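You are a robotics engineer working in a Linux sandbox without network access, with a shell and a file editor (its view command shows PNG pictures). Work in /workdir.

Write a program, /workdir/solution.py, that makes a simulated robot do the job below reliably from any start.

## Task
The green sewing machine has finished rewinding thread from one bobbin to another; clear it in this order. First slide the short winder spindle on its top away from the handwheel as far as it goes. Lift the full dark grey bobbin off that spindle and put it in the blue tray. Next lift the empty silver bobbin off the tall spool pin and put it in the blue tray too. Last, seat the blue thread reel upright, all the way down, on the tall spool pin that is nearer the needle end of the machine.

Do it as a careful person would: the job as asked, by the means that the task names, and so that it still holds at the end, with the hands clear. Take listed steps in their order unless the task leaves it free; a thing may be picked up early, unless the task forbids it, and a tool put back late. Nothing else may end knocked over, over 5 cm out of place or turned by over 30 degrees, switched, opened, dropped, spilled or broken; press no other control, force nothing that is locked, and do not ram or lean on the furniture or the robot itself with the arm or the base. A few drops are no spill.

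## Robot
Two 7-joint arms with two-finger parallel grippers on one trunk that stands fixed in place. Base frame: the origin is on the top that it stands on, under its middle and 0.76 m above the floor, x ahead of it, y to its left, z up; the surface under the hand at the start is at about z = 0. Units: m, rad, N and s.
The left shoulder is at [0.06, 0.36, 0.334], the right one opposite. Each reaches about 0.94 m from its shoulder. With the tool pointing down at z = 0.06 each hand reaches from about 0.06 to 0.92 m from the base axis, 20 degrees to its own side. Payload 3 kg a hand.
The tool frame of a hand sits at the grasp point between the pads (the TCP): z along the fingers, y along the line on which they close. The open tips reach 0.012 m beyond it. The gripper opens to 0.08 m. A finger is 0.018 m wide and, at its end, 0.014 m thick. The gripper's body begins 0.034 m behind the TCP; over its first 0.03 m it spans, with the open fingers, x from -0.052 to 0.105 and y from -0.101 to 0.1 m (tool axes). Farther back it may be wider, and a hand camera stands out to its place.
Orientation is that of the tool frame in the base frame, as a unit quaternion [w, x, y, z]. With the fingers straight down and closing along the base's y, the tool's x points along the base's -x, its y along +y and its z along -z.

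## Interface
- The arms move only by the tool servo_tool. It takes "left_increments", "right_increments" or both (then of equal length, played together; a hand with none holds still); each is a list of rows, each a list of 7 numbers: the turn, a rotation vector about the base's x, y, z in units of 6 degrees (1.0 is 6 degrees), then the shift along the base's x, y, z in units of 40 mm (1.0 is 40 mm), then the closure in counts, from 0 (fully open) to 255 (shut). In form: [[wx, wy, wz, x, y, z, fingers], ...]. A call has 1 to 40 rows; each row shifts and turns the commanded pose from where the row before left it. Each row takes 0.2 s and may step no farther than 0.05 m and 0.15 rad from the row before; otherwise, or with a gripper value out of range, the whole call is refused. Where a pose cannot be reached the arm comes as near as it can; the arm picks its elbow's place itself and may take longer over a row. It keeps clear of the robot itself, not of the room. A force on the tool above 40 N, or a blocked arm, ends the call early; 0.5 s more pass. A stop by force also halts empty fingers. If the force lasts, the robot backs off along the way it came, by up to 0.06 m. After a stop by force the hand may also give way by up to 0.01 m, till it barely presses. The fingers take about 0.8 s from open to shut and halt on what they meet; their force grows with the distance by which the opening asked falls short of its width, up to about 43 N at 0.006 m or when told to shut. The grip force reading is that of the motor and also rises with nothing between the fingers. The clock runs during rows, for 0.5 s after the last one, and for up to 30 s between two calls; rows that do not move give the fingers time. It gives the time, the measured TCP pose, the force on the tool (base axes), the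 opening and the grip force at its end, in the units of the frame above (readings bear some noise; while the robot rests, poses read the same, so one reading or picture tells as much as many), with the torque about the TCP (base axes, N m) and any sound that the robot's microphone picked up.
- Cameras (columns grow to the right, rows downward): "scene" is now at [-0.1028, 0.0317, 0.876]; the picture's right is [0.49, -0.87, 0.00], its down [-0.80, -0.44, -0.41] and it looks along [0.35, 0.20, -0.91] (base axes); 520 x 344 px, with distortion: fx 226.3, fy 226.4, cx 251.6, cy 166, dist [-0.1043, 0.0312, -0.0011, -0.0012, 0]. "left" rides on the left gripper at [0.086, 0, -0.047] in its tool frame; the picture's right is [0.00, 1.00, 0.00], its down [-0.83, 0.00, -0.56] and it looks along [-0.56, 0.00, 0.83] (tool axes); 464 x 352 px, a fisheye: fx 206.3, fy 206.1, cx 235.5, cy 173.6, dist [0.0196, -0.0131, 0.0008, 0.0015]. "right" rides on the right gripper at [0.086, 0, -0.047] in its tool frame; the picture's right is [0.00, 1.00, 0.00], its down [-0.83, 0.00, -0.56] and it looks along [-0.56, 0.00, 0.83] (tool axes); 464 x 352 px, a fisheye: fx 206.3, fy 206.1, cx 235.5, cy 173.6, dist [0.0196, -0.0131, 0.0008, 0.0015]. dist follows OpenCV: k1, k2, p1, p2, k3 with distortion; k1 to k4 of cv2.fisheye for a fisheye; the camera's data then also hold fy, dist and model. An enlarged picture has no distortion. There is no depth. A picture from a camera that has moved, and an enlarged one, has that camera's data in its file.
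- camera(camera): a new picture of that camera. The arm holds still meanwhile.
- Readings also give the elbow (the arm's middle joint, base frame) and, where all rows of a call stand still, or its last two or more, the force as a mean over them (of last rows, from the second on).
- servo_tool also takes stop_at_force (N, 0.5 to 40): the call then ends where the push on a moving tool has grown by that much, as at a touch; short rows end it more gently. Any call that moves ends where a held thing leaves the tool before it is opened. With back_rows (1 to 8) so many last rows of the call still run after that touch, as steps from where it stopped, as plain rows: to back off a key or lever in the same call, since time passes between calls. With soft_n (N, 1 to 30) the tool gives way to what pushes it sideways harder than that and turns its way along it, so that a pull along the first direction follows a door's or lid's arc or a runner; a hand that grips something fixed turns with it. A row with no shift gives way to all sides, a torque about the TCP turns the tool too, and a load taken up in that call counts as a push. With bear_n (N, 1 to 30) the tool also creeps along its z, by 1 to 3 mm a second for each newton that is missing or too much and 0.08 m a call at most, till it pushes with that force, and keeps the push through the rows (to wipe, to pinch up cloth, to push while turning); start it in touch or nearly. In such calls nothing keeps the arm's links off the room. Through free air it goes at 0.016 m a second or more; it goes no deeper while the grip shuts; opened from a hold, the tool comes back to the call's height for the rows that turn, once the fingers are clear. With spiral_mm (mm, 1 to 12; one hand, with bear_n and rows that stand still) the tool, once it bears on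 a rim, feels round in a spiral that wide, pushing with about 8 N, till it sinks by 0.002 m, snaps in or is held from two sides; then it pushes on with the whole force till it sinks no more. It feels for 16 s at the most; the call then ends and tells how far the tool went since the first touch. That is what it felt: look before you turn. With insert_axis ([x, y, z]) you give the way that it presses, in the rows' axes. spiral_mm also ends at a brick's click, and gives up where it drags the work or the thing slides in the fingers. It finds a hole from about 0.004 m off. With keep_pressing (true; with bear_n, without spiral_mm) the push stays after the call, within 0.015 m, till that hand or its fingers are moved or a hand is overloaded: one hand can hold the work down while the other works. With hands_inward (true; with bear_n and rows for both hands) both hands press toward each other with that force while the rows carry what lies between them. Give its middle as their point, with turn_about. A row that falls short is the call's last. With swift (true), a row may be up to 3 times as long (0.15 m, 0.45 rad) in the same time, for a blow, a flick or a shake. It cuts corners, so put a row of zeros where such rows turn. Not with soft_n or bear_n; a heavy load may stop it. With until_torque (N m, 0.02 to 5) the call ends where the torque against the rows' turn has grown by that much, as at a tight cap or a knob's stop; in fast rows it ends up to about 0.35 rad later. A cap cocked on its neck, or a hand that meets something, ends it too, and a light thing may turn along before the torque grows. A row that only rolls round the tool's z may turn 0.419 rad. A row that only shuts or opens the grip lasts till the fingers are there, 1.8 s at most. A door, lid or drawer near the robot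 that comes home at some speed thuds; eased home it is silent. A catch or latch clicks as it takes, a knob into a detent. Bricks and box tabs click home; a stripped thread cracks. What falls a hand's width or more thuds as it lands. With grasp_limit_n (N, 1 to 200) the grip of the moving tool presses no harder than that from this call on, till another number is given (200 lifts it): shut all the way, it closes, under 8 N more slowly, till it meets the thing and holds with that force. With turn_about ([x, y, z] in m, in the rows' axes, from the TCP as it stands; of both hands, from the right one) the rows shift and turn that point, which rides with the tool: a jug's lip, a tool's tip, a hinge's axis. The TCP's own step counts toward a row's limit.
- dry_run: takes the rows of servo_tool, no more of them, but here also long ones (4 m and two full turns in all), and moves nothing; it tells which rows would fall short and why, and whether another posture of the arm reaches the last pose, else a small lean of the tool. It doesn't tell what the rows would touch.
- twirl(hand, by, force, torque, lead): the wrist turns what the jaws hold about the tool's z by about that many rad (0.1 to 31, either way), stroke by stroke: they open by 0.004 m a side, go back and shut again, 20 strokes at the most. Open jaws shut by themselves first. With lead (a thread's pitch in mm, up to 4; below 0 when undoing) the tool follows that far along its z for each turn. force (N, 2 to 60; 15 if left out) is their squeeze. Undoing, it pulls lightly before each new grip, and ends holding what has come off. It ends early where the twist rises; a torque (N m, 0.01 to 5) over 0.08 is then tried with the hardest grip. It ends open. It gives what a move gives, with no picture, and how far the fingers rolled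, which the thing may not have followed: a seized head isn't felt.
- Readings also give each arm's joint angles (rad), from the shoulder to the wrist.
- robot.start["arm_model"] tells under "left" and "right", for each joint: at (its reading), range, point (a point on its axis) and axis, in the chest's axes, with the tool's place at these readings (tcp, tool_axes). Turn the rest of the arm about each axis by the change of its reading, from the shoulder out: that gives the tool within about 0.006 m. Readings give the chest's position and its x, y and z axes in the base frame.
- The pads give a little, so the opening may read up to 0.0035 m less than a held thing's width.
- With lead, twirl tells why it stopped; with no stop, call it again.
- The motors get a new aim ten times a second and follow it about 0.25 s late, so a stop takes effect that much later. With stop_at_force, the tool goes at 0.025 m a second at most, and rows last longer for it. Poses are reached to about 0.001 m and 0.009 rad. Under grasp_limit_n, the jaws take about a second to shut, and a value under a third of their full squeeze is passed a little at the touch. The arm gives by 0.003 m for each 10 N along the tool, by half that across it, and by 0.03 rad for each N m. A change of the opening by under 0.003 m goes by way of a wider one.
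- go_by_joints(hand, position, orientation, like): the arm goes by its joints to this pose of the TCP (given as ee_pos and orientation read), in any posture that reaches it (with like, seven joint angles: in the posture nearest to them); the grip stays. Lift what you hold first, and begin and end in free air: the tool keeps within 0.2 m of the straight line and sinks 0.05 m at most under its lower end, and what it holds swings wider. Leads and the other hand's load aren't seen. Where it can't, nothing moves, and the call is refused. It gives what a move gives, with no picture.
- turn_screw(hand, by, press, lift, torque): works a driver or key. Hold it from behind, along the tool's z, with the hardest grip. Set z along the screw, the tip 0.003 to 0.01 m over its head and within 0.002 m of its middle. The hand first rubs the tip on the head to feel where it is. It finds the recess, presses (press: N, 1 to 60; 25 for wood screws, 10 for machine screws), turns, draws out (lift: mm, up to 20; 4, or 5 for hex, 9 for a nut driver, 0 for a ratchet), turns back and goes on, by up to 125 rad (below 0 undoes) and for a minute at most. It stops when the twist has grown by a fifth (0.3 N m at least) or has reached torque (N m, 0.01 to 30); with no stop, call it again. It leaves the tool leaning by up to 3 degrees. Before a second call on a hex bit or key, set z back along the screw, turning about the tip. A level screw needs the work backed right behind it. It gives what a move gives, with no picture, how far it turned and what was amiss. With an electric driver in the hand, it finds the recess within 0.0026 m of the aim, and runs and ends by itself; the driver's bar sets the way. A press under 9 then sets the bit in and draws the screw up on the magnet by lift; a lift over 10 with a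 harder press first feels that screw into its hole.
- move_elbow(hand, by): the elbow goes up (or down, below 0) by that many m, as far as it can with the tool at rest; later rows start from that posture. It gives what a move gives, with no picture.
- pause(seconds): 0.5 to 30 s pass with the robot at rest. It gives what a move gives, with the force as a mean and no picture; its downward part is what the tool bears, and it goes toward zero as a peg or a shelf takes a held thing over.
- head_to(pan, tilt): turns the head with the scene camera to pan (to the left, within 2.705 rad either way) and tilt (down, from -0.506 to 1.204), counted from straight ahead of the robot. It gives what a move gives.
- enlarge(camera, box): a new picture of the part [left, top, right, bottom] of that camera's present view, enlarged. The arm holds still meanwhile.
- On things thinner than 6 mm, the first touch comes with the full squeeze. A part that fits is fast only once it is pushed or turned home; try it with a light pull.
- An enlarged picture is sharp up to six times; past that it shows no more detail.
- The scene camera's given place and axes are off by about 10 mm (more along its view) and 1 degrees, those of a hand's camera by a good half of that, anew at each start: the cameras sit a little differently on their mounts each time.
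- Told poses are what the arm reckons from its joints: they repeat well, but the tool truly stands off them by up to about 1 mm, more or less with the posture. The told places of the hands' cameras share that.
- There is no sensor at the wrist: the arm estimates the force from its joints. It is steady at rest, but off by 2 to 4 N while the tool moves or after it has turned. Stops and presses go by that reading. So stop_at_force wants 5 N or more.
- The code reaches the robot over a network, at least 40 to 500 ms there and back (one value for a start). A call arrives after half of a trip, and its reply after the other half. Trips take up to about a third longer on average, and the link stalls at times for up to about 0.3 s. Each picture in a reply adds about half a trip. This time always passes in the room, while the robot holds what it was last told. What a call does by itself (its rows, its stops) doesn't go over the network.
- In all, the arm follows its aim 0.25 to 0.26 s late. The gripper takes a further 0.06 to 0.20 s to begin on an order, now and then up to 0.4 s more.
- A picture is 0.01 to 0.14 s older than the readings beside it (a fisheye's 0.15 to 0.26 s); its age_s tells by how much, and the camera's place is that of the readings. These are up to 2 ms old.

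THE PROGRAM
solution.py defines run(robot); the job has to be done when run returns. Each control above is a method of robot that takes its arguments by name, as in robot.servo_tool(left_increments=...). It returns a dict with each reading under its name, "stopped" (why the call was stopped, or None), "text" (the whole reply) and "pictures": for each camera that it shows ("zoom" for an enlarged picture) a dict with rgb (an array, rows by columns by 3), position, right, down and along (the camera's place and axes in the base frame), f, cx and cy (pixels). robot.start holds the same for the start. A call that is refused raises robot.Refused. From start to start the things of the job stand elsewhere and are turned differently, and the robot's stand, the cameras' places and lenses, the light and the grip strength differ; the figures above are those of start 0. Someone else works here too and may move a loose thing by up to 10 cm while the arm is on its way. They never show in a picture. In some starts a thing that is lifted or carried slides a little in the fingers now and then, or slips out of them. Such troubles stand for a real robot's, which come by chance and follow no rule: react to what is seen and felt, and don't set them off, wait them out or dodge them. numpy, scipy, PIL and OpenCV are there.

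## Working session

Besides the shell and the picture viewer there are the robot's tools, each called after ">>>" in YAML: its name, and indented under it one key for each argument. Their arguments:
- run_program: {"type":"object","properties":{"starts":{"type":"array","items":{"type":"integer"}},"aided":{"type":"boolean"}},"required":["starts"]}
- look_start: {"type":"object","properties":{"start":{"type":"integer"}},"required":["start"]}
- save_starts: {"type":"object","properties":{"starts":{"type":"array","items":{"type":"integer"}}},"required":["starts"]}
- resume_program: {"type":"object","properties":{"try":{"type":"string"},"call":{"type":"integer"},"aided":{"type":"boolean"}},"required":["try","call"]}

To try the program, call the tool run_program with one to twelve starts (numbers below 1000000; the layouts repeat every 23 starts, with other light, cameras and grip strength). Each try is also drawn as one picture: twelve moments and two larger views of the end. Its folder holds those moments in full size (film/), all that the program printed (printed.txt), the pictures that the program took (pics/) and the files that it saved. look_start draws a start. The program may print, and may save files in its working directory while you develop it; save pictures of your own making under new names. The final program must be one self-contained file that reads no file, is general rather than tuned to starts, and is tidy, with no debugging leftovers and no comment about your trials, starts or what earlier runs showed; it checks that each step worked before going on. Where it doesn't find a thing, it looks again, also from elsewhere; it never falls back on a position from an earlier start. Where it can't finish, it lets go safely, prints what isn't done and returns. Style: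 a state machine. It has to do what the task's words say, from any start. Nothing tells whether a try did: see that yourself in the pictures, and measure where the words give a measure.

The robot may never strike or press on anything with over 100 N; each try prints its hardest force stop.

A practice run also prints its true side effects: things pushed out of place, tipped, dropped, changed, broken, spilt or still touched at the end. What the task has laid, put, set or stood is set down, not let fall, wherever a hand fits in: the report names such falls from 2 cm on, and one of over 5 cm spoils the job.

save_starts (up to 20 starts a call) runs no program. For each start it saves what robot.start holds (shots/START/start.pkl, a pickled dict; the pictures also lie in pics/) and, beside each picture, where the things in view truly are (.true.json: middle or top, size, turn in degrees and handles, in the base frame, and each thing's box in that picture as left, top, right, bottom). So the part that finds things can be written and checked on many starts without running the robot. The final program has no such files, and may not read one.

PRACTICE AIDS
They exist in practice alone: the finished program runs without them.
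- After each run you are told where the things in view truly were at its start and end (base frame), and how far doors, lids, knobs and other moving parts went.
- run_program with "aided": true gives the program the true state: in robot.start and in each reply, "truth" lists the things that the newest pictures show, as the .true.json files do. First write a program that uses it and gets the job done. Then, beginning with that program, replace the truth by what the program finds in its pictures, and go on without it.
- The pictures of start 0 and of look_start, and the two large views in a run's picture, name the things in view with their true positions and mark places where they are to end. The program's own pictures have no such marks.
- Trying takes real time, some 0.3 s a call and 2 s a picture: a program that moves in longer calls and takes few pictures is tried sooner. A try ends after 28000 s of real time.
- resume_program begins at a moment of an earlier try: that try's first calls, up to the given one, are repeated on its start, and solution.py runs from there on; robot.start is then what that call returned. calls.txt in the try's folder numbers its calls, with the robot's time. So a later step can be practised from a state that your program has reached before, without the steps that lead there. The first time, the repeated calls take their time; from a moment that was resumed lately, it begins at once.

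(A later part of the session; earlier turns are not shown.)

>>> run_program:
  starts: [54,55,56,57,58,59,60,61]

```text
start 54: the program ran to its end; ended at 209 s after 140 calls; force stops 0; side effects: none; picture: runs/033_start54/film.png
truly, at the start (base frame, m): bobbin middle [0.362, 0.129, 0.287], turned 0.0 degrees; blue bobbin tray top [0.23, -0.03, 0.003], turned 85.0 degrees; empty bobbin middle [0.39, 0.302, 0.285], turned 0.0 degrees; thread reel middle [0.086, 0.093, 0.028], turned -35.0 degrees; green sewing machine left spool pin top [0.39, 0.302, 0.279], turned -90.0 degrees; green sewing machine handwheel middle [0.37, 0.087, 0.218], turned to -0.0 degrees (shut 0.0, open 360.0); green sewing machine carry grip middle [0.368, 0.238, 0.28], turned to -0.0 degrees (shut 0.0, open 90.0); green sewing machine stitch length slider middle [0.314, 0.179, 0.223], slid to 0.022 (shut 0.0, open 0.033); green sewing machine tension dial middle [0.315, 0.333, 0.228], turned to 60.0 degrees (shut 0.0, open 180.0)
truly, at the end (base frame, m): green sewing machine bobbin winder middle [0.362, 0.14, 0.278], slid to 0.0 (shut 0.0, open 0.011); bobbin middle [0.248, -0.048, 0.01], turned 85.0 degrees; blue bobbin tray top [0.23, -0.03, 0.003], turned 85.0 degrees; empty bobbin middle [0.231, -0.013, 0.01], turned -24.0 degrees; thread reel middle [0.39, 0.302, 0.307], turned -30.0 degrees; green sewing machine left spool pin top [0.39, 0.302, 0.279], turned -90.0 degrees; lid middle [0.565, 0.59, 0.069], turned -90.0 degrees; green sewing machine presser foot lever middle [0.433, 0.392, 0.151], turned to 69.9 degrees (shut 0.0, open 70.0); thread cone middle [0.485, 0.62, 0.048], turned 0.0 degrees; button jar middle [0.565, 0.59, 0.037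], turned -90.0 degrees; green sewing machine tension dial middle [0.315, 0.333, 0.228], turned to 60.0 degrees (shut 0.0, open 180.0); green sewing machine carry grip middle [0.368, 0.238, 0.28], turned to -0.0 degrees (shut 0.0, open 90.0); thread reel middle [0.545, 0.71, 0.028], turned 0.0 degrees
truly, parts that move: green sewing machine handwheel turns from 0 (shut) to 360 (open) degrees: -0 at the start, -0 to -0 on the way, 0 at the end; green sewing machine carry grip turns from 0 (shut) to 90 (open) degrees: -0 at the start, -0 to -0 on the way, -0 at the end; green sewing machine stitch length slider slides from 0 (shut) to 33 (open) mm: 22 at the start, 22 to 22 on the way, 22 at the end; green sewing machine tension dial turns from 0 (shut) to 180 (open) degrees: 60 at the start, 60 to 60 on the way, 60 at the end; green sewing machine presser foot lever turns from 0 (shut) to 70 (open) degrees: 70 at the start, 69.9 to 70 on the way, 69.9 at the end; green sewing machine stitch dial turns from 0 (shut) to 250 (open) degrees: 0 at the start, 0 to 0 on the way, 0 at the end; green sewing machine presser foot slides from 0 (shut) to 7 (open) mm: 7 at the start, 7 to 7 on the way, 7 at the end; green sewing machine reverse lever slides from 0 (shut) to 12 (open) mm: -0 at the start, -0 to -0 on the way, -0 at the end

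start 55: the program ran to its end; ended at 227 s after 140 calls; force stops 0; side effects: none; picture: runs/033_start55/film.png
truly, at the start (base frame, m): bobbin middle [0.362, 0.279, 0.287], turned 0.0 degrees; blue bobbin tray top [0.23, 0.12, 0.003], turned 85.0 degrees; empty bobbin middle [0.39, 0.452, 0.285], turned 0.0 degrees; thread reel middle [0.044, 0.129, 0.028], turned -27.0 degrees; green sewing machine left spool pin top [0.39, 0.452, 0.279], turned -90.0 degrees; green sewing machine carry grip middle [0.368, 0.388, 0.28], turned to -0.0 degrees (shut 0.0, open 90.0); green sewing machine tension dial middle [0.315, 0.483, 0.228], turned to 60.0 degrees (shut 0.0, open 180.0); green sewing machine winder shaft middle [0.362, 0.279, 0.283], turned to 0.0 degrees (shut 0.0, open 360.0); green sewing machine stitch length slider middle [0.314, 0.329, 0.223], slid to 0.022 (shut 0.0, open 0.033); green sewing machine handwheel middle [0.37, 0.237, 0.218], turned to -0.0 degrees (shut 0.0, open 360.0); green sewing machine presser foot lever middle [0.433, 0.542, 0.151], turned to 70.0 degrees (shut 0.0, open 70.0); green sewing machine middle [0.367, 0.436, 0.172], turned -90.0 degrees; green sewing machine plug middle [0.578, 0.07, 0.1], turned -90.0 degrees; iron plug middle [0.578, -0.07, 0.1], turned -90.0 degrees
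truly, at the end (base frame, m): bobbin middle [0.248, 0.101, 0.01], turned 85.0 degrees; blue bobbin tray top [0.23, 0.12, 0.003], turned 85.0 degrees; empty bobbin middle [0.233, 0.137, 0.01], turned -24.0 degrees; thread reel middle [0.39, 0.452, 0.307], turned -57.0 degrees; green sewing machine left spool pin top [0.39, 0.452, 0.279], turned -90.0 degrees; green sewing machine carry grip middle [0.368, 0.388, 0.28], turned to -0.0 degrees (shut 0.0, open 90.0); green sewing machine presser foot lever middle [0.433, 0.542, 0.151], turned to 69.8 degrees (shut 0.0, open 70.0); green sewing machine tension dial middle [0.316, 0.483, 0.228], turned to 60.0 degrees (shut 0.0, open 180.0); green sewing machine winder shaft middle [0.362, 0.29, 0.283], turned to 9.5 degrees (shut 0.0, open 360.0); green sewing machine presser foot middle [0.36, 0.544, 0.111], slid to 0.007 (shut 0.0, open 0.007); lid middle [0.565, 0.74, 0.069], turned -90.0 degrees; green sewing machine middle [0.367, 0.436, 0.172], turned -90.0 degrees; green sewing machine stitch length slider middle [0.314, 0.329, 0.223], slid to 0.022 (shut 0.0, open 0.033); green sewing machine feed dog middle [0.352, 0.542, 0.074], slid to 0.0 (shut -0.003, open 0.003)
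truly, parts that move: green sewing machine carry grip turns from 0 (shut) to 90 (open) degrees: -0 at the start, -0 to -0 on the way, -0 at the end; green sewing machine tension dial turns from 0 (shut) to 180 (open) degrees: 60 at the start, 60 to 60 on the way, 60 at the end; green sewing machine winder shaft turns from 0 (shut) to 360 (open) degrees: 0 at the start, 0 to 9.5 on the way, 9.5 at the end; green sewing machine stitch length slider slides from 0 (shut) to 33 (open) mm: 22 at the start, 22 to 22 on the way, 22 at the end; green sewing machine handwheel turns from 0 (shut) to 360 (open) degrees: -0 at the start, -0 to -0 on the way, 0 at the end; green sewing machine presser foot lever turns from 0 (shut) to 70 (open) degrees: 70 at the start, 69.8 to 70 on the way, 69.8 at the end; green sewing machine presser foot slides from 0 (shut) to 7 (open) mm: 7 at the start, 7 to 7 on the way, 7 at the end; green sewing machine stitch dial turns from 0 (shut) to 250 (open) degrees: 0 at the start, 0 to 0 on the way, 0 at the end

start 56: the program ran to its end; ended at 335 s after 166 calls; force stops 0; side effects: none; picture: runs/033_start56/film.png
truly, at the start (base frame, m): bobbin middle [0.362, 0.129, 0.287], turned 0.0 degrees; blue bobbin tray top [0.23, -0.03, 0.003], turned 85.0 degrees; empty bobbin middle [0.39, 0.302, 0.285], turned 0.0 degrees; thread reel middle [0.251, 0.105, 0.028], turned 34.0 degrees; green sewing machine left spool pin top [0.39, 0.302, 0.279], turned -90.0 degrees; green sewing machine handwheel middle [0.37, 0.087, 0.218], turned to -0.0 degrees (shut 0.0, open 360.0); green sewing machine carry grip middle [0.368, 0.238, 0.28], turned to -0.0 degrees (shut 0.0, open 90.0); green sewing machine stitch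 length slider middle [0.314, 0.179, 0.223], slid to 0.022 (shut 0.0, open 0.033); green sewing machine tension dial middle [0.315, 0.333, 0.228], turned to 60.0 degrees (shut 0.0, open 180.0)
truly, at the end (base frame, m): green sewing machine bobbin winder middle [0.362, 0.14, 0.278], slid to 0.0 (shut 0.0, open 0.011); bobbin middle [0.249, -0.048, 0.01], turned 85.0 degrees; blue bobbin tray top [0.23, -0.03, 0.003], turned 85.0 degrees; empty bobbin middle [0.232, -0.013, 0.01], turned -25.0 degrees; thread reel middle [0.39, 0.302, 0.307], turned -149.0 degrees; green sewing machine left spool pin top [0.39, 0.302, 0.279], turned -90.0 degrees; lid middle [0.565, 0.59, 0.069], turned -90.0 degrees; green sewing machine presser foot lever middle [0.433, 0.392, 0.151], turned to 69.8 degrees (shut 0.0, open 70.0); thread cone middle [0.485, 0.62, 0.048], turned 0.0 degrees; button jar middle [0.565, 0.59, 0.037], turned -90.0 degrees; green sewing machine tension dial middle [0.315, 0.333, 0.228], turned to 60.0 degrees (shut 0.0, open 180.0); green sewing machine carry grip middle [0.368, 0.238, 0.28], turned to -0.0 degrees (shut 0.0, open 90.0); thread reel middle [0.545, 0.71, 0.028], turned 0.0 degrees
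truly, parts that move: green sewing machine handwheel turns from 0 (shut) to 360 (open) degrees: -0 at the start, -0 to -0 on the way, -0 at the end; green sewing machine carry grip turns from 0 (shut) to 90 (open) degrees: -0 at the start, -0 to -0 on the way, -0 at the end; green sewing machine stitch length slider slides from 0 (shut) to 33 (open) mm: 22 at the start, 22 to 22 on the way, 22 at the end; green sewing machine tension dial turns from 0 (shut) to 180 (open) degrees: 60 at the start, 60 to 60 on the way, 60 at the end; green sewing machine presser foot lever turns from 0 (shut) to 70 (open) degrees: 70 at the start, 69.8 to 70 on the way, 69.8 at the end; green sewing machine stitch dial turns from 0 (shut) to 250 (open) degrees: 0 at the start, 0 to 0 on the way, 0 at the end; green sewing machine reverse lever slides from 0 (shut) to 12 (open) mm: -0 at the start, -0 to -0 on the way, -0 at the end; green sewing machine bobbin cover slides from 0 (shut) to 27 (open) mm: 0 at the start, 0 to 0 on the way, 0 at the end

start 57: the program ran to its end; ended at 324 s after 181 calls; force stops 0; side effects: none; picture: runs/033_start57/film.png
truly, at the start (base frame, m): bobbin middle [0.312, 0.229, 0.287], turned 0.0 degrees; blue bobbin tray top [0.18, 0.07, 0.003], turned 85.0 degrees; empty bobbin middle [0.34, 0.402, 0.285], turned 0.0 degrees; thread reel middle [0.039, 0.188, 0.028], turned 106.0 degrees; green sewing machine left spool pin top [0.34, 0.402, 0.279], turned -90.0 degrees; green sewing machine carry grip middle [0.318, 0.338, 0.28], turned to -0.0 degrees (shut 0.0, open 90.0); green sewing machine handwheel middle [0.32, 0.187, 0.218], turned to -0.0 degrees (shut 0.0, open 360.0); green sewing machine tension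 dial middle [0.265, 0.433, 0.228], turned to 60.0 degrees (shut 0.0, open 180.0)
truly, at the end (base frame, m): bobbin middle [0.195, 0.051, 0.01], turned 86.0 degrees; blue bobbin tray top [0.18, 0.07, 0.003], turned 85.0 degrees; empty bobbin middle [0.179, 0.088, 0.01], turned -24.0 degrees; thread reel middle [0.34, 0.402, 0.307], turned 111.0 degrees; green sewing machine left spool pin top [0.34, 0.402, 0.279], turned -90.0 degrees; green sewing machine presser foot lever middle [0.383, 0.492, 0.151], turned to 69.7 degrees (shut 0.0, open 70.0); green sewing machine carry grip middle [0.318, 0.338, 0.28], turned to -0.0 degrees (shut 0.0, open 90.0); lid middle [0.515, 0.69, 0.069], turned -90.0 degrees; green sewing machine tension dial middle [0.266, 0.433, 0.228], turned to 60.0 degrees (shut 0.0, open 180.0); button jar middle [0.515, 0.69, 0.037], turned -90.0 degrees
truly, parts that move: green sewing machine carry grip turns from 0 (shut) to 90 (open) degrees: -0 at the start, -0 to -0 on the way, -0 at the end; green sewing machine handwheel turns from 0 (shut) to 360 (open) degrees: -0 at the start, -0 to -0 on the way, -0 at the end; green sewing machine tension dial turns from 0 (shut) to 180 (open) degrees: 60 at the start, 60 to 60 on the way, 60 at the end; green sewing machine presser foot lever turns from 0 (shut) to 70 (open) degrees: 70 at the start, 69.7 to 70 on the way, 69.7 at the end; green sewing machine presser foot slides from 0 (shut) to 7 (open) mm: 7 at the start, 7 to 7 on the way, 7 at the end; green sewing machine stitch length slider slides from 0 (shut) to 33 (open) mm: 22 at the start, 22 to 22 on the way, 22 at the end; green sewing machine stitch dial turns from 0 (shut) to 250 (open) degrees: 0 at the start, 0 to 0 on the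 way, 0 at the end; green sewing machine reverse lever slides from 0 (shut) to 12 (open) mm: -0 at the start, -0 to -0 on the way, -0 at the end

start 58: the program ran to its end; ended at 215 s after 140 calls; force stops 0; side effects: none; picture: runs/033_start58/film.png
truly, at the start (base frame, m): bobbin middle [0.362, 0.179, 0.287], turned 0.0 degrees; blue bobbin tray top [0.23, 0.02, 0.003], turned 85.0 degrees; empty bobbin middle [0.39, 0.352, 0.285], turned 0.0 degrees; thread reel middle [0.112, 0.205, 0.028], turned 21.0 degrees; green sewing machine left spool pin top [0.39, 0.352, 0.279], turned -90.0 degrees; green sewing machine carry grip middle [0.368, 0.288, 0.28], turned to -0.0 degrees (shut 0.0, open 90.0); green sewing machine tension dial middle [0.315, 0.383, 0.228], turned to 60.0 degrees (shut 0.0, open 180.0); green sewing machine stitch length slider middle [0.314, 0.229, 0.223], slid to 0.022 (shut 0.0, open 0.033); green sewing machine handwheel middle [0.37, 0.137, 0.218], turned to -0.0 degrees (shut 0.0, open 360.0); green sewing machine presser foot lever middle [0.433, 0.442, 0.151], turned to 70.0 degrees (shut 0.0, open 70.0)
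truly, at the end (base frame, m): bobbin middle [0.249, 0.003, 0.01], turned 86.0 degrees; blue bobbin tray top [0.23, 0.02, 0.003], turned 85.0 degrees; empty bobbin middle [0.225, 0.038, 0.01], turned 165.0 degrees; thread reel middle [0.39, 0.352, 0.307], turned 89.0 degrees; green sewing machine left spool pin top [0.39, 0.352, 0.279], turned -90.0 degrees; green sewing machine presser foot lever middle [0.433, 0.442, 0.151], turned to 69.8 degrees (shut 0.0, open 70.0); lid middle [0.565, 0.64, 0.069], turned -90.0 degrees; green sewing machine tension dial middle [0.316, 0.383, 0.228], turned to 60.0 degrees (shut 0.0, open 180.0); green sewing machine carry grip middle [0.368, 0.287, 0.28], turned to -0.0 degrees (shut 0.0, open 90.0); thread cone middle [0.485, 0.67, 0.048], turned 0.0 degrees; button jar middle [0.565, 0.64, 0.037], turned -90.0 degrees
truly, parts that move: green sewing machine carry grip turns from 0 (shut) to 90 (open) degrees: -0 at the start, -0 to -0 on the way, -0 at the end; green sewing machine tension dial turns from 0 (shut) to 180 (open) degrees: 60 at the start, 60 to 60 on the way, 60 at the end; green sewing machine stitch length slider slides from 0 (shut) to 33 (open) mm: 22 at the start, 22 to 22 on the way, 22 at the end; green sewing machine handwheel turns from 0 (shut) to 360 (open) degrees: -0 at the start, -0 to -0 on the way, -0 at the end; green sewing machine presser foot lever turns from 0 (shut) to 70 (open) degrees: 70 at the start, 69.8 to 70 on the way, 69.8 at the end; green sewing machine stitch dial turns from 0 (shut) to 250 (open) degrees: 0 at the start, 0 to 0 on the way, 0 at the end; green sewing machine reverse lever slides from 0 (shut) to 12 (open) mm: -0 at the start, -0 to -0 on the way, -0 at the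 end; green sewing machine bobbin cover slides from 0 (shut) to 27 (open) mm: 0 at the start, 0 to 0 on the way, 0 at the end

start 59: the program ran to its end; ended at 235 s after 140 calls; force stops 0; side effects: none; picture: runs/033_start59/film.png
truly, at the start (base frame, m): bobbin middle [0.362, 0.179, 0.287], turned 0.0 degrees; blue bobbin tray top [0.23, 0.02, 0.003], turned 85.0 degrees; empty bobbin middle [0.39, 0.352, 0.285], turned 0.0 degrees; thread reel middle [0.108, 0.072, 0.028], turned 113.0 degrees; green sewing machine left spool pin top [0.39, 0.352, 0.279], turned -90.0 degrees; green sewing machine tension dial middle [0.315, 0.383, 0.228], turned to 60.0 degrees (shut 0.0, open 180.0); green sewing machine handwheel middle [0.37, 0.137, 0.218], turned to -0.0 degrees (shut 0.0, open 360.0); green sewing machine carry grip middle [0.368, 0.288, 0.28], turned to -0.0 degrees (shut 0.0, open 90.0); green sewing machine stitch length slider middle [0.314, 0.229, 0.223], slid to 0.022 (shut 0.0, open 0.033)
truly, at the end (base frame, m): bobbin middle [0.247, 0.0, 0.01], turned 86.0 degrees; blue bobbin tray top [0.23, 0.02, 0.003], turned 85.0 degrees; empty bobbin middle [0.23, 0.037, 0.01], turned -24.0 degrees; thread reel middle [0.391, 0.352, 0.307], turned 121.0 degrees; green sewing machine left spool pin top [0.39, 0.352, 0.279], turned -90.0 degrees; green sewing machine presser foot lever middle [0.433, 0.442, 0.151], turned to 69.8 degrees (shut 0.0, open 70.0); lid middle [0.565, 0.64, 0.069], turned -90.0 degrees; green sewing machine tension dial middle [0.315, 0.383, 0.228], turned to 60.0 degrees (shut 0.0, open 180.0); green sewing machine carry grip middle [0.368, 0.288, 0.28], turned to -0.0 degrees (shut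 0.0, open 90.0); thread cone middle [0.485, 0.67, 0.048], turned 0.0 degrees; button jar middle [0.565, 0.64, 0.037], turned -90.0 degrees; green sewing machine presser foot middle [0.36, 0.444, 0.111], slid to 0.007 (shut 0.0, open 0.007)
truly, parts that move: green sewing machine tension dial turns from 0 (shut) to 180 (open) degrees: 60 at the start, 60 to 60 on the way, 60 at the end; green sewing machine handwheel turns from 0 (shut) to 360 (open) degrees: -0 at the start, -0 to -0 on the way, 0 at the end; green sewing machine carry grip turns from 0 (shut) to 90 (open) degrees: -0 at the start, -0 to -0 on the way, -0 at the end; green sewing machine stitch length slider slides from 0 (shut) to 33 (open) mm: 22 at the start, 22 to 22 on the way, 22 at the end; green sewing machine stitch dial turns from 0 (shut) to 250 (open) degrees: 0 at the start, 0 to 0 on the way, 0 at the end; green sewing machine reverse lever slides from 0 (shut) to 12 (open) mm: -0 at the start, -0 to -0 on the way, -0 at the end; green sewing machine bobbin cover slides from 0 (shut) to 27 (open) mm: 0 at the start, 0 to 0 on the way, 0 at the end; green sewing machine bobbin winder slides from 0 (shut) to 11 (open) mm: 11 at the start, -0 to 11 on the way, -0 at the end

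start 60: the program ran to its end; ended at 315 s after 172 calls; force stops 0; side effects: none; picture: runs/033_start60/film.png
truly, at the start (base frame, m): bobbin middle [0.362, 0.129, 0.287], turned 0.0 degrees; blue bobbin tray top [0.23, -0.03, 0.003], turned 85.0 degrees; empty bobbin middle [0.39, 0.302, 0.285], turned 0.0 degrees; thread reel middle [0.207, 0.231, 0.028], turned 150.0 degrees; green sewing machine left spool pin top [0.39, 0.302, 0.279], turned -90.0 degrees; green sewing machine carry grip middle [0.368, 0.238, 0.28], turned to -0.0 degrees (shut 0.0, open 90.0); green sewing machine handwheel middle [0.37, 0.087, 0.218], turned to -0.0 degrees (shut 0.0, open 360.0); green sewing machine stitch length slider middle [0.314, 0.179, 0.223], slid to 0.022 (shut 0.0, open 0.033); green sewing machine tension dial middle [0.315, 0.333, 0.228], turned to 60.0 degrees (shut 0.0, open 180.0)
truly, at the end (base frame, m): bobbin middle [0.25, -0.051, 0.01], turned 105.0 degrees; blue bobbin tray top [0.23, -0.03, 0.003], turned 85.0 degrees; empty bobbin middle [0.232, -0.011, 0.01], turned -20.0 degrees; thread reel middle [0.39, 0.302, 0.307], turned -113.0 degrees; green sewing machine left spool pin top [0.39, 0.302, 0.279], turned -90.0 degrees; lid middle [0.565, 0.59, 0.069], turned -90.0 degrees; green sewing machine presser foot lever middle [0.433, 0.392, 0.151], turned to 69.8 degrees (shut 0.0, open 70.0); thread cone middle [0.485, 0.62, 0.048], turned 0.0 degrees; button jar middle [0.565, 0.59, 0.037], turned -90.0 degrees; green sewing machine tension dial middle [0.315, 0.333, 0.228], turned to 60.0 degrees (shut 0.0, open 180.0); green sewing machine needle bar middle [0.347, 0.39, 0.131], slid to 0.0004 (shut 0.0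, open 0.028); green sewing machine carry grip middle [0.368, 0.238, 0.28], turned to -0.0 degrees (shut 0.0, open 90.0); thread reel middle [0.545, 0.71, 0.028], turned 0.0 degrees
truly, parts that move: green sewing machine carry grip turns from 0 (shut) to 90 (open) degrees: -0 at the start, -0 to -0 on the way, -0 at the end; green sewing machine handwheel turns from 0 (shut) to 360 (open) degrees: -0 at the start, -0 to -0 on the way, -0 at the end; green sewing machine stitch length slider slides from 0 (shut) to 33 (open) mm: 22 at the start, 22 to 22 on the way, 22 at the end; green sewing machine tension dial turns from 0 (shut) to 180 (open) degrees: 60 at the start, 60 to 60 on the way, 60 at the end; green sewing machine presser foot lever turns from 0 (shut) to 70 (open) degrees: 70 at the start, 69.8 to 70 on the way, 69.8 at the end; green sewing machine stitch dial turns from 0 (shut) to 250 (open) degrees: 0 at the start, 0 to 0 on the way, 0 at the end; green sewing machine presser foot slides from 0 (shut) to 7 (open) mm: 7 at the start, 7 to 7 on the way, 7 at the end; green sewing machine reverse lever slides from 0 (shut) to 12 (open) mm: -0 at the start, -0 to -0 on the way, -0 at the end

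start 61: the program ran to its end; ended at 234 s after 141 calls; force stops 0; side effects: none; picture: runs/033_start61/film.png
truly, at the start (base frame, m): bobbin middle [0.362, 0.179, 0.287], turned 0.0 degrees; blue bobbin tray top [0.23, 0.02, 0.003], turned 85.0 degrees; empty bobbin middle [0.39, 0.352, 0.285], turned 0.0 degrees; thread reel middle [0.16, 0.197, 0.028], turned 45.0 degrees; green sewing machine left spool pin top [0.39, 0.352, 0.279], turned -90.0 degrees; green sewing machine carry grip middle [0.368, 0.288, 0.28], turned to -0.0 degrees (shut 0.0, open 90.0); green sewing machine handwheel middle [0.37, 0.137, 0.218], turned to -0.0 degrees (shut 0.0, open 360.0); green sewing machine tension dial middle [0.315, 0.383, 0.228], turned to 60.0 degrees (shut 0.0, open 180.0); green sewing machine stitch length slider middle [0.314, 0.229, 0.223], slid to 0.022 (shut 0.0, open 0.033)
truly, at the end (base frame, m): bobbin middle [0.248, 0.003, 0.01], turned 86.0 degrees; blue bobbin tray top [0.23, 0.02, 0.003], turned 85.0 degrees; empty bobbin middle [0.233, 0.037, 0.01], turned -30.0 degrees; thread reel middle [0.39, 0.352, 0.307], turned 125.0 degrees; green sewing machine left spool pin top [0.39, 0.352, 0.279], turned -90.0 degrees; green sewing machine presser foot lever middle [0.433, 0.442, 0.151], turned to 69.9 degrees (shut 0.0, open 70.0); lid middle [0.565, 0.64, 0.069], turned -90.0 degrees; green sewing machine tension dial middle [0.315, 0.383, 0.228], turned to 60.0 degrees (shut 0.0, open 180.0); green sewing machine carry grip middle [0.368, 0.288, 0.28], turned to -0.0 degrees (shut 0.0, open 90.0); green sewing machine needle bar middle [0.347, 0.44, 0.131], slid to 0.0003 (shut 0.0, open 0.028); thread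 cone middle [0.485, 0.67, 0.048], turned 0.0 degrees; button jar middle [0.565, 0.64, 0.037], turned -90.0 degrees; green sewing machine presser foot middle [0.36, 0.444, 0.111], slid to 0.007 (shut 0.0, open 0.007)
truly, parts that move: green sewing machine carry grip turns from 0 (shut) to 90 (open) degrees: -0 at the start, -0 to -0 on the way, -0 at the end; green sewing machine handwheel turns from 0 (shut) to 360 (open) degrees: -0 at the start, -0 to -0 on the way, -0 at the end; green sewing machine tension dial turns from 0 (shut) to 180 (open) degrees: 60 at the start, 60 to 60 on the way, 60 at the end; green sewing machine stitch length slider slides from 0 (shut) to 33 (open) mm: 22 at the start, 22 to 22 on the way, 22 at the end; green sewing machine presser foot slides from 0 (shut) to 7 (open) mm: 7 at the start, 7 to 7 on the way, 7 at the end; green sewing machine stitch dial turns from 0 (shut) to 250 (open) degrees: 0 at the start, 0 to 0 on the way, 0 at the end; green sewing machine reverse lever slides from 0 (shut) to 12 (open) mm: -0 at the start, -0 to -0 on the way, -0 at the end; green sewing machine bobbin cover slides from 0 (shut) to 27 (open) mm: 0 at the start, 0 to 0 on the way, 0 at the end
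```

```bash
cd /workdir; python3 dev/lg.py '033_*'
```

```text
== 033_start54 survey@0/0 slide@30/24 stow@55/40 take@81/60 stow@105/75 take@134/96 seat@172/117 press@201/134 withdraw@204/138
   low: mount_error=0.82 deck=0.79 tray=0.95 reel=0.85 bobbin=0.67 felt=0.91 held_reel=0.98 reel_height_on_pin=0.96
== 033_start55 survey@0/0 slide@29/21 stow@56/37 take@86/57 stow@108/71 take@139/92 seat@177/112 press@219/134 withdraw@223/139
   low: mount_error=0.83 deck=0.88 tray=0.98 reel=0.79 bobbin=0.65 felt=0.84 held_reel=0.85 reel_height_on_pin=0.94
    p11 find_reel None [0.61, 0.59, 0.42]
    p18 find_reel None [0.43, 0.42, 0.5]
    REFUSED go_by_joints was refused: it found no way there; nothing moved [-0.05 -0.22  0.88  2.57 -1.19  0.16 -1.12]
    [193.7] approach left [0.3903 0.4531 0.313 ] yaw -0 lean 15.0 room 0.006 [-0.47 -0.52  0.19  2.31  0
== 033_start56 survey@0/0 slide@33/21 stow@64/37 take@97/57 stow@124/71 take@158/92 move@214/113 take@248/124 seat@290/143 press@324/159 withdraw@328/164
   low: mount_error=0.85 deck=0.81 tray=1 reel=0.84 bobbin=0.69 felt=0.88 held_reel=0.98 reel_height_on_pin=0.83
    [195.3] approach right [0.2504 0.1054 0.044 ] yaw -179 lean 61.68060136436533 room 0.023 [ 1.24  0.3
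    [237.1] approach right [0.34  0.    0.044] yaw -60 lean 61.68060136436533 room 0.025 [0.55 0.3  0.05
== 033_start57 survey@0/0 slide@31/25 stow@55/41 take@81/61 stow@102/75 take@130/96 move@215/132 take@239/140 seat@271/158 press@317/175 withdraw@320/179
   low: mount_error=0.83 deck=0.85 tray=0.98 reel=0.82 bobbin=0.54 felt=0.88 held_reel=0.98 reel_height_on_pin=0.85
    p26 find_reel None [0.17, 0.28]
    NO PATH left [-0.4   0.86  1.48  2.91 -0.66  1.24  0.88] [ 0.33  0.7   1.53  2.87 -0.71  1.35  0.55]
    NO PATH left [-0.4   0.86  1.48  2.91 -0.66  1.24  0.88] [ 0.37  1.23  1.45  2.82 -1.02  1.79  0.75]
    [152.6] approach left None
    NO PATH right [ 0.04 -0.3  -0.03  1.8  -0.01  1.61  0.01] [ 1.05  0.59  0.47  2.08 -2.06 -0.04 -1.63]
    [199.9] approach right [-0.0203  0.2143  0.034 ] yaw -60 lean 43.94291421132317 room 0.025 [1.28 0.4
    [227.5] approach right [0.32  0.08  0.034] yaw -90 lean 43.94291421132317 room 0.034 [0.86 0.29 0.16
    servo_tool t 312.5 at [0.3398, 0.4014, 0.3165] F [0.1, -1.7, 2.4] w 0.0265 stopped None {'the left tool went since the first touch': [-0.0007, 0.0006, -0.061]}
== 033_start58 survey@0/0 slide@31/26 stow@56/42 take@83/62 stow@105/76 take@133/98 seat@168/117 press@208/134 withdraw@211/139
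   low: mount_error=0.84 deck=0.82 tray=0.94 reel=0.61 bobbin=0.57 felt=0.91 held_reel=0.96 reel_height_on_pin=0.98
    p19 find_reel None [0.6, 0.64, 0.44]
    servo_tool t 204.3 at [0.3878, 0.3513, 0.3128] F [2.2, -0.9, 0.2] w 0.0284 stopped stopped in row 3 (left hand): it sank and bears again, or is held from two sides; the commanded pose is now the measured one {'the left tool went s
== 033_start59 survey@0/0 slide@40/29 stow@68/45 take@98/65 stow@124/79 take@157/100 seat@196/119 press@228/135 withdraw@231/139
   low: mount_error=0.89 deck=0.76 tray=0.99 reel=0.84 bobbin=0.65 felt=0.88 held_reel=0.94 reel_height_on_pin=0.94
== 033_start60 survey@0/0 slide@40/28 stow@68/44 take@99/64 stow@124/78 take@159/100 move@210/121 take@234/130 seat@276/150 press@307/166 withdraw@310/170
   low: mount_error=0.86 deck=0.79 tray=0.94 reel=0.62 bobbin=0.57 felt=0.91 held_reel=0.98 reel_height_on_pin=0.98
    p20 find_reel None [0.49, 0.48]
    [192.4] approach right [0.21  0.233 0.034] yaw 13 lean 5.323773890563405 room 0.023 [ 1.05  0.55  0.
    [222.7] approach right [0.18  0.12  0.034] yaw 10 lean 5.323773890563405 room 0.043 [1.   0.28 0.3  
== 033_start61 survey@0/0 slide@34/25 stow@63/41 take@93/61 stow@118/76 take@151/99 seat@192/118 press@226/135 withdraw@230/140
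   low: mount_error=0.82 deck=0.86 tray=0.98 reel=0.99 bobbin=0.59 felt=0.88 held_reel=0.98 reel_height_on_pin=0.92
    p12 find_reel None [0.33, 0.53]
    p19 find_reel None [0.53, 0.48, 0.45]
```

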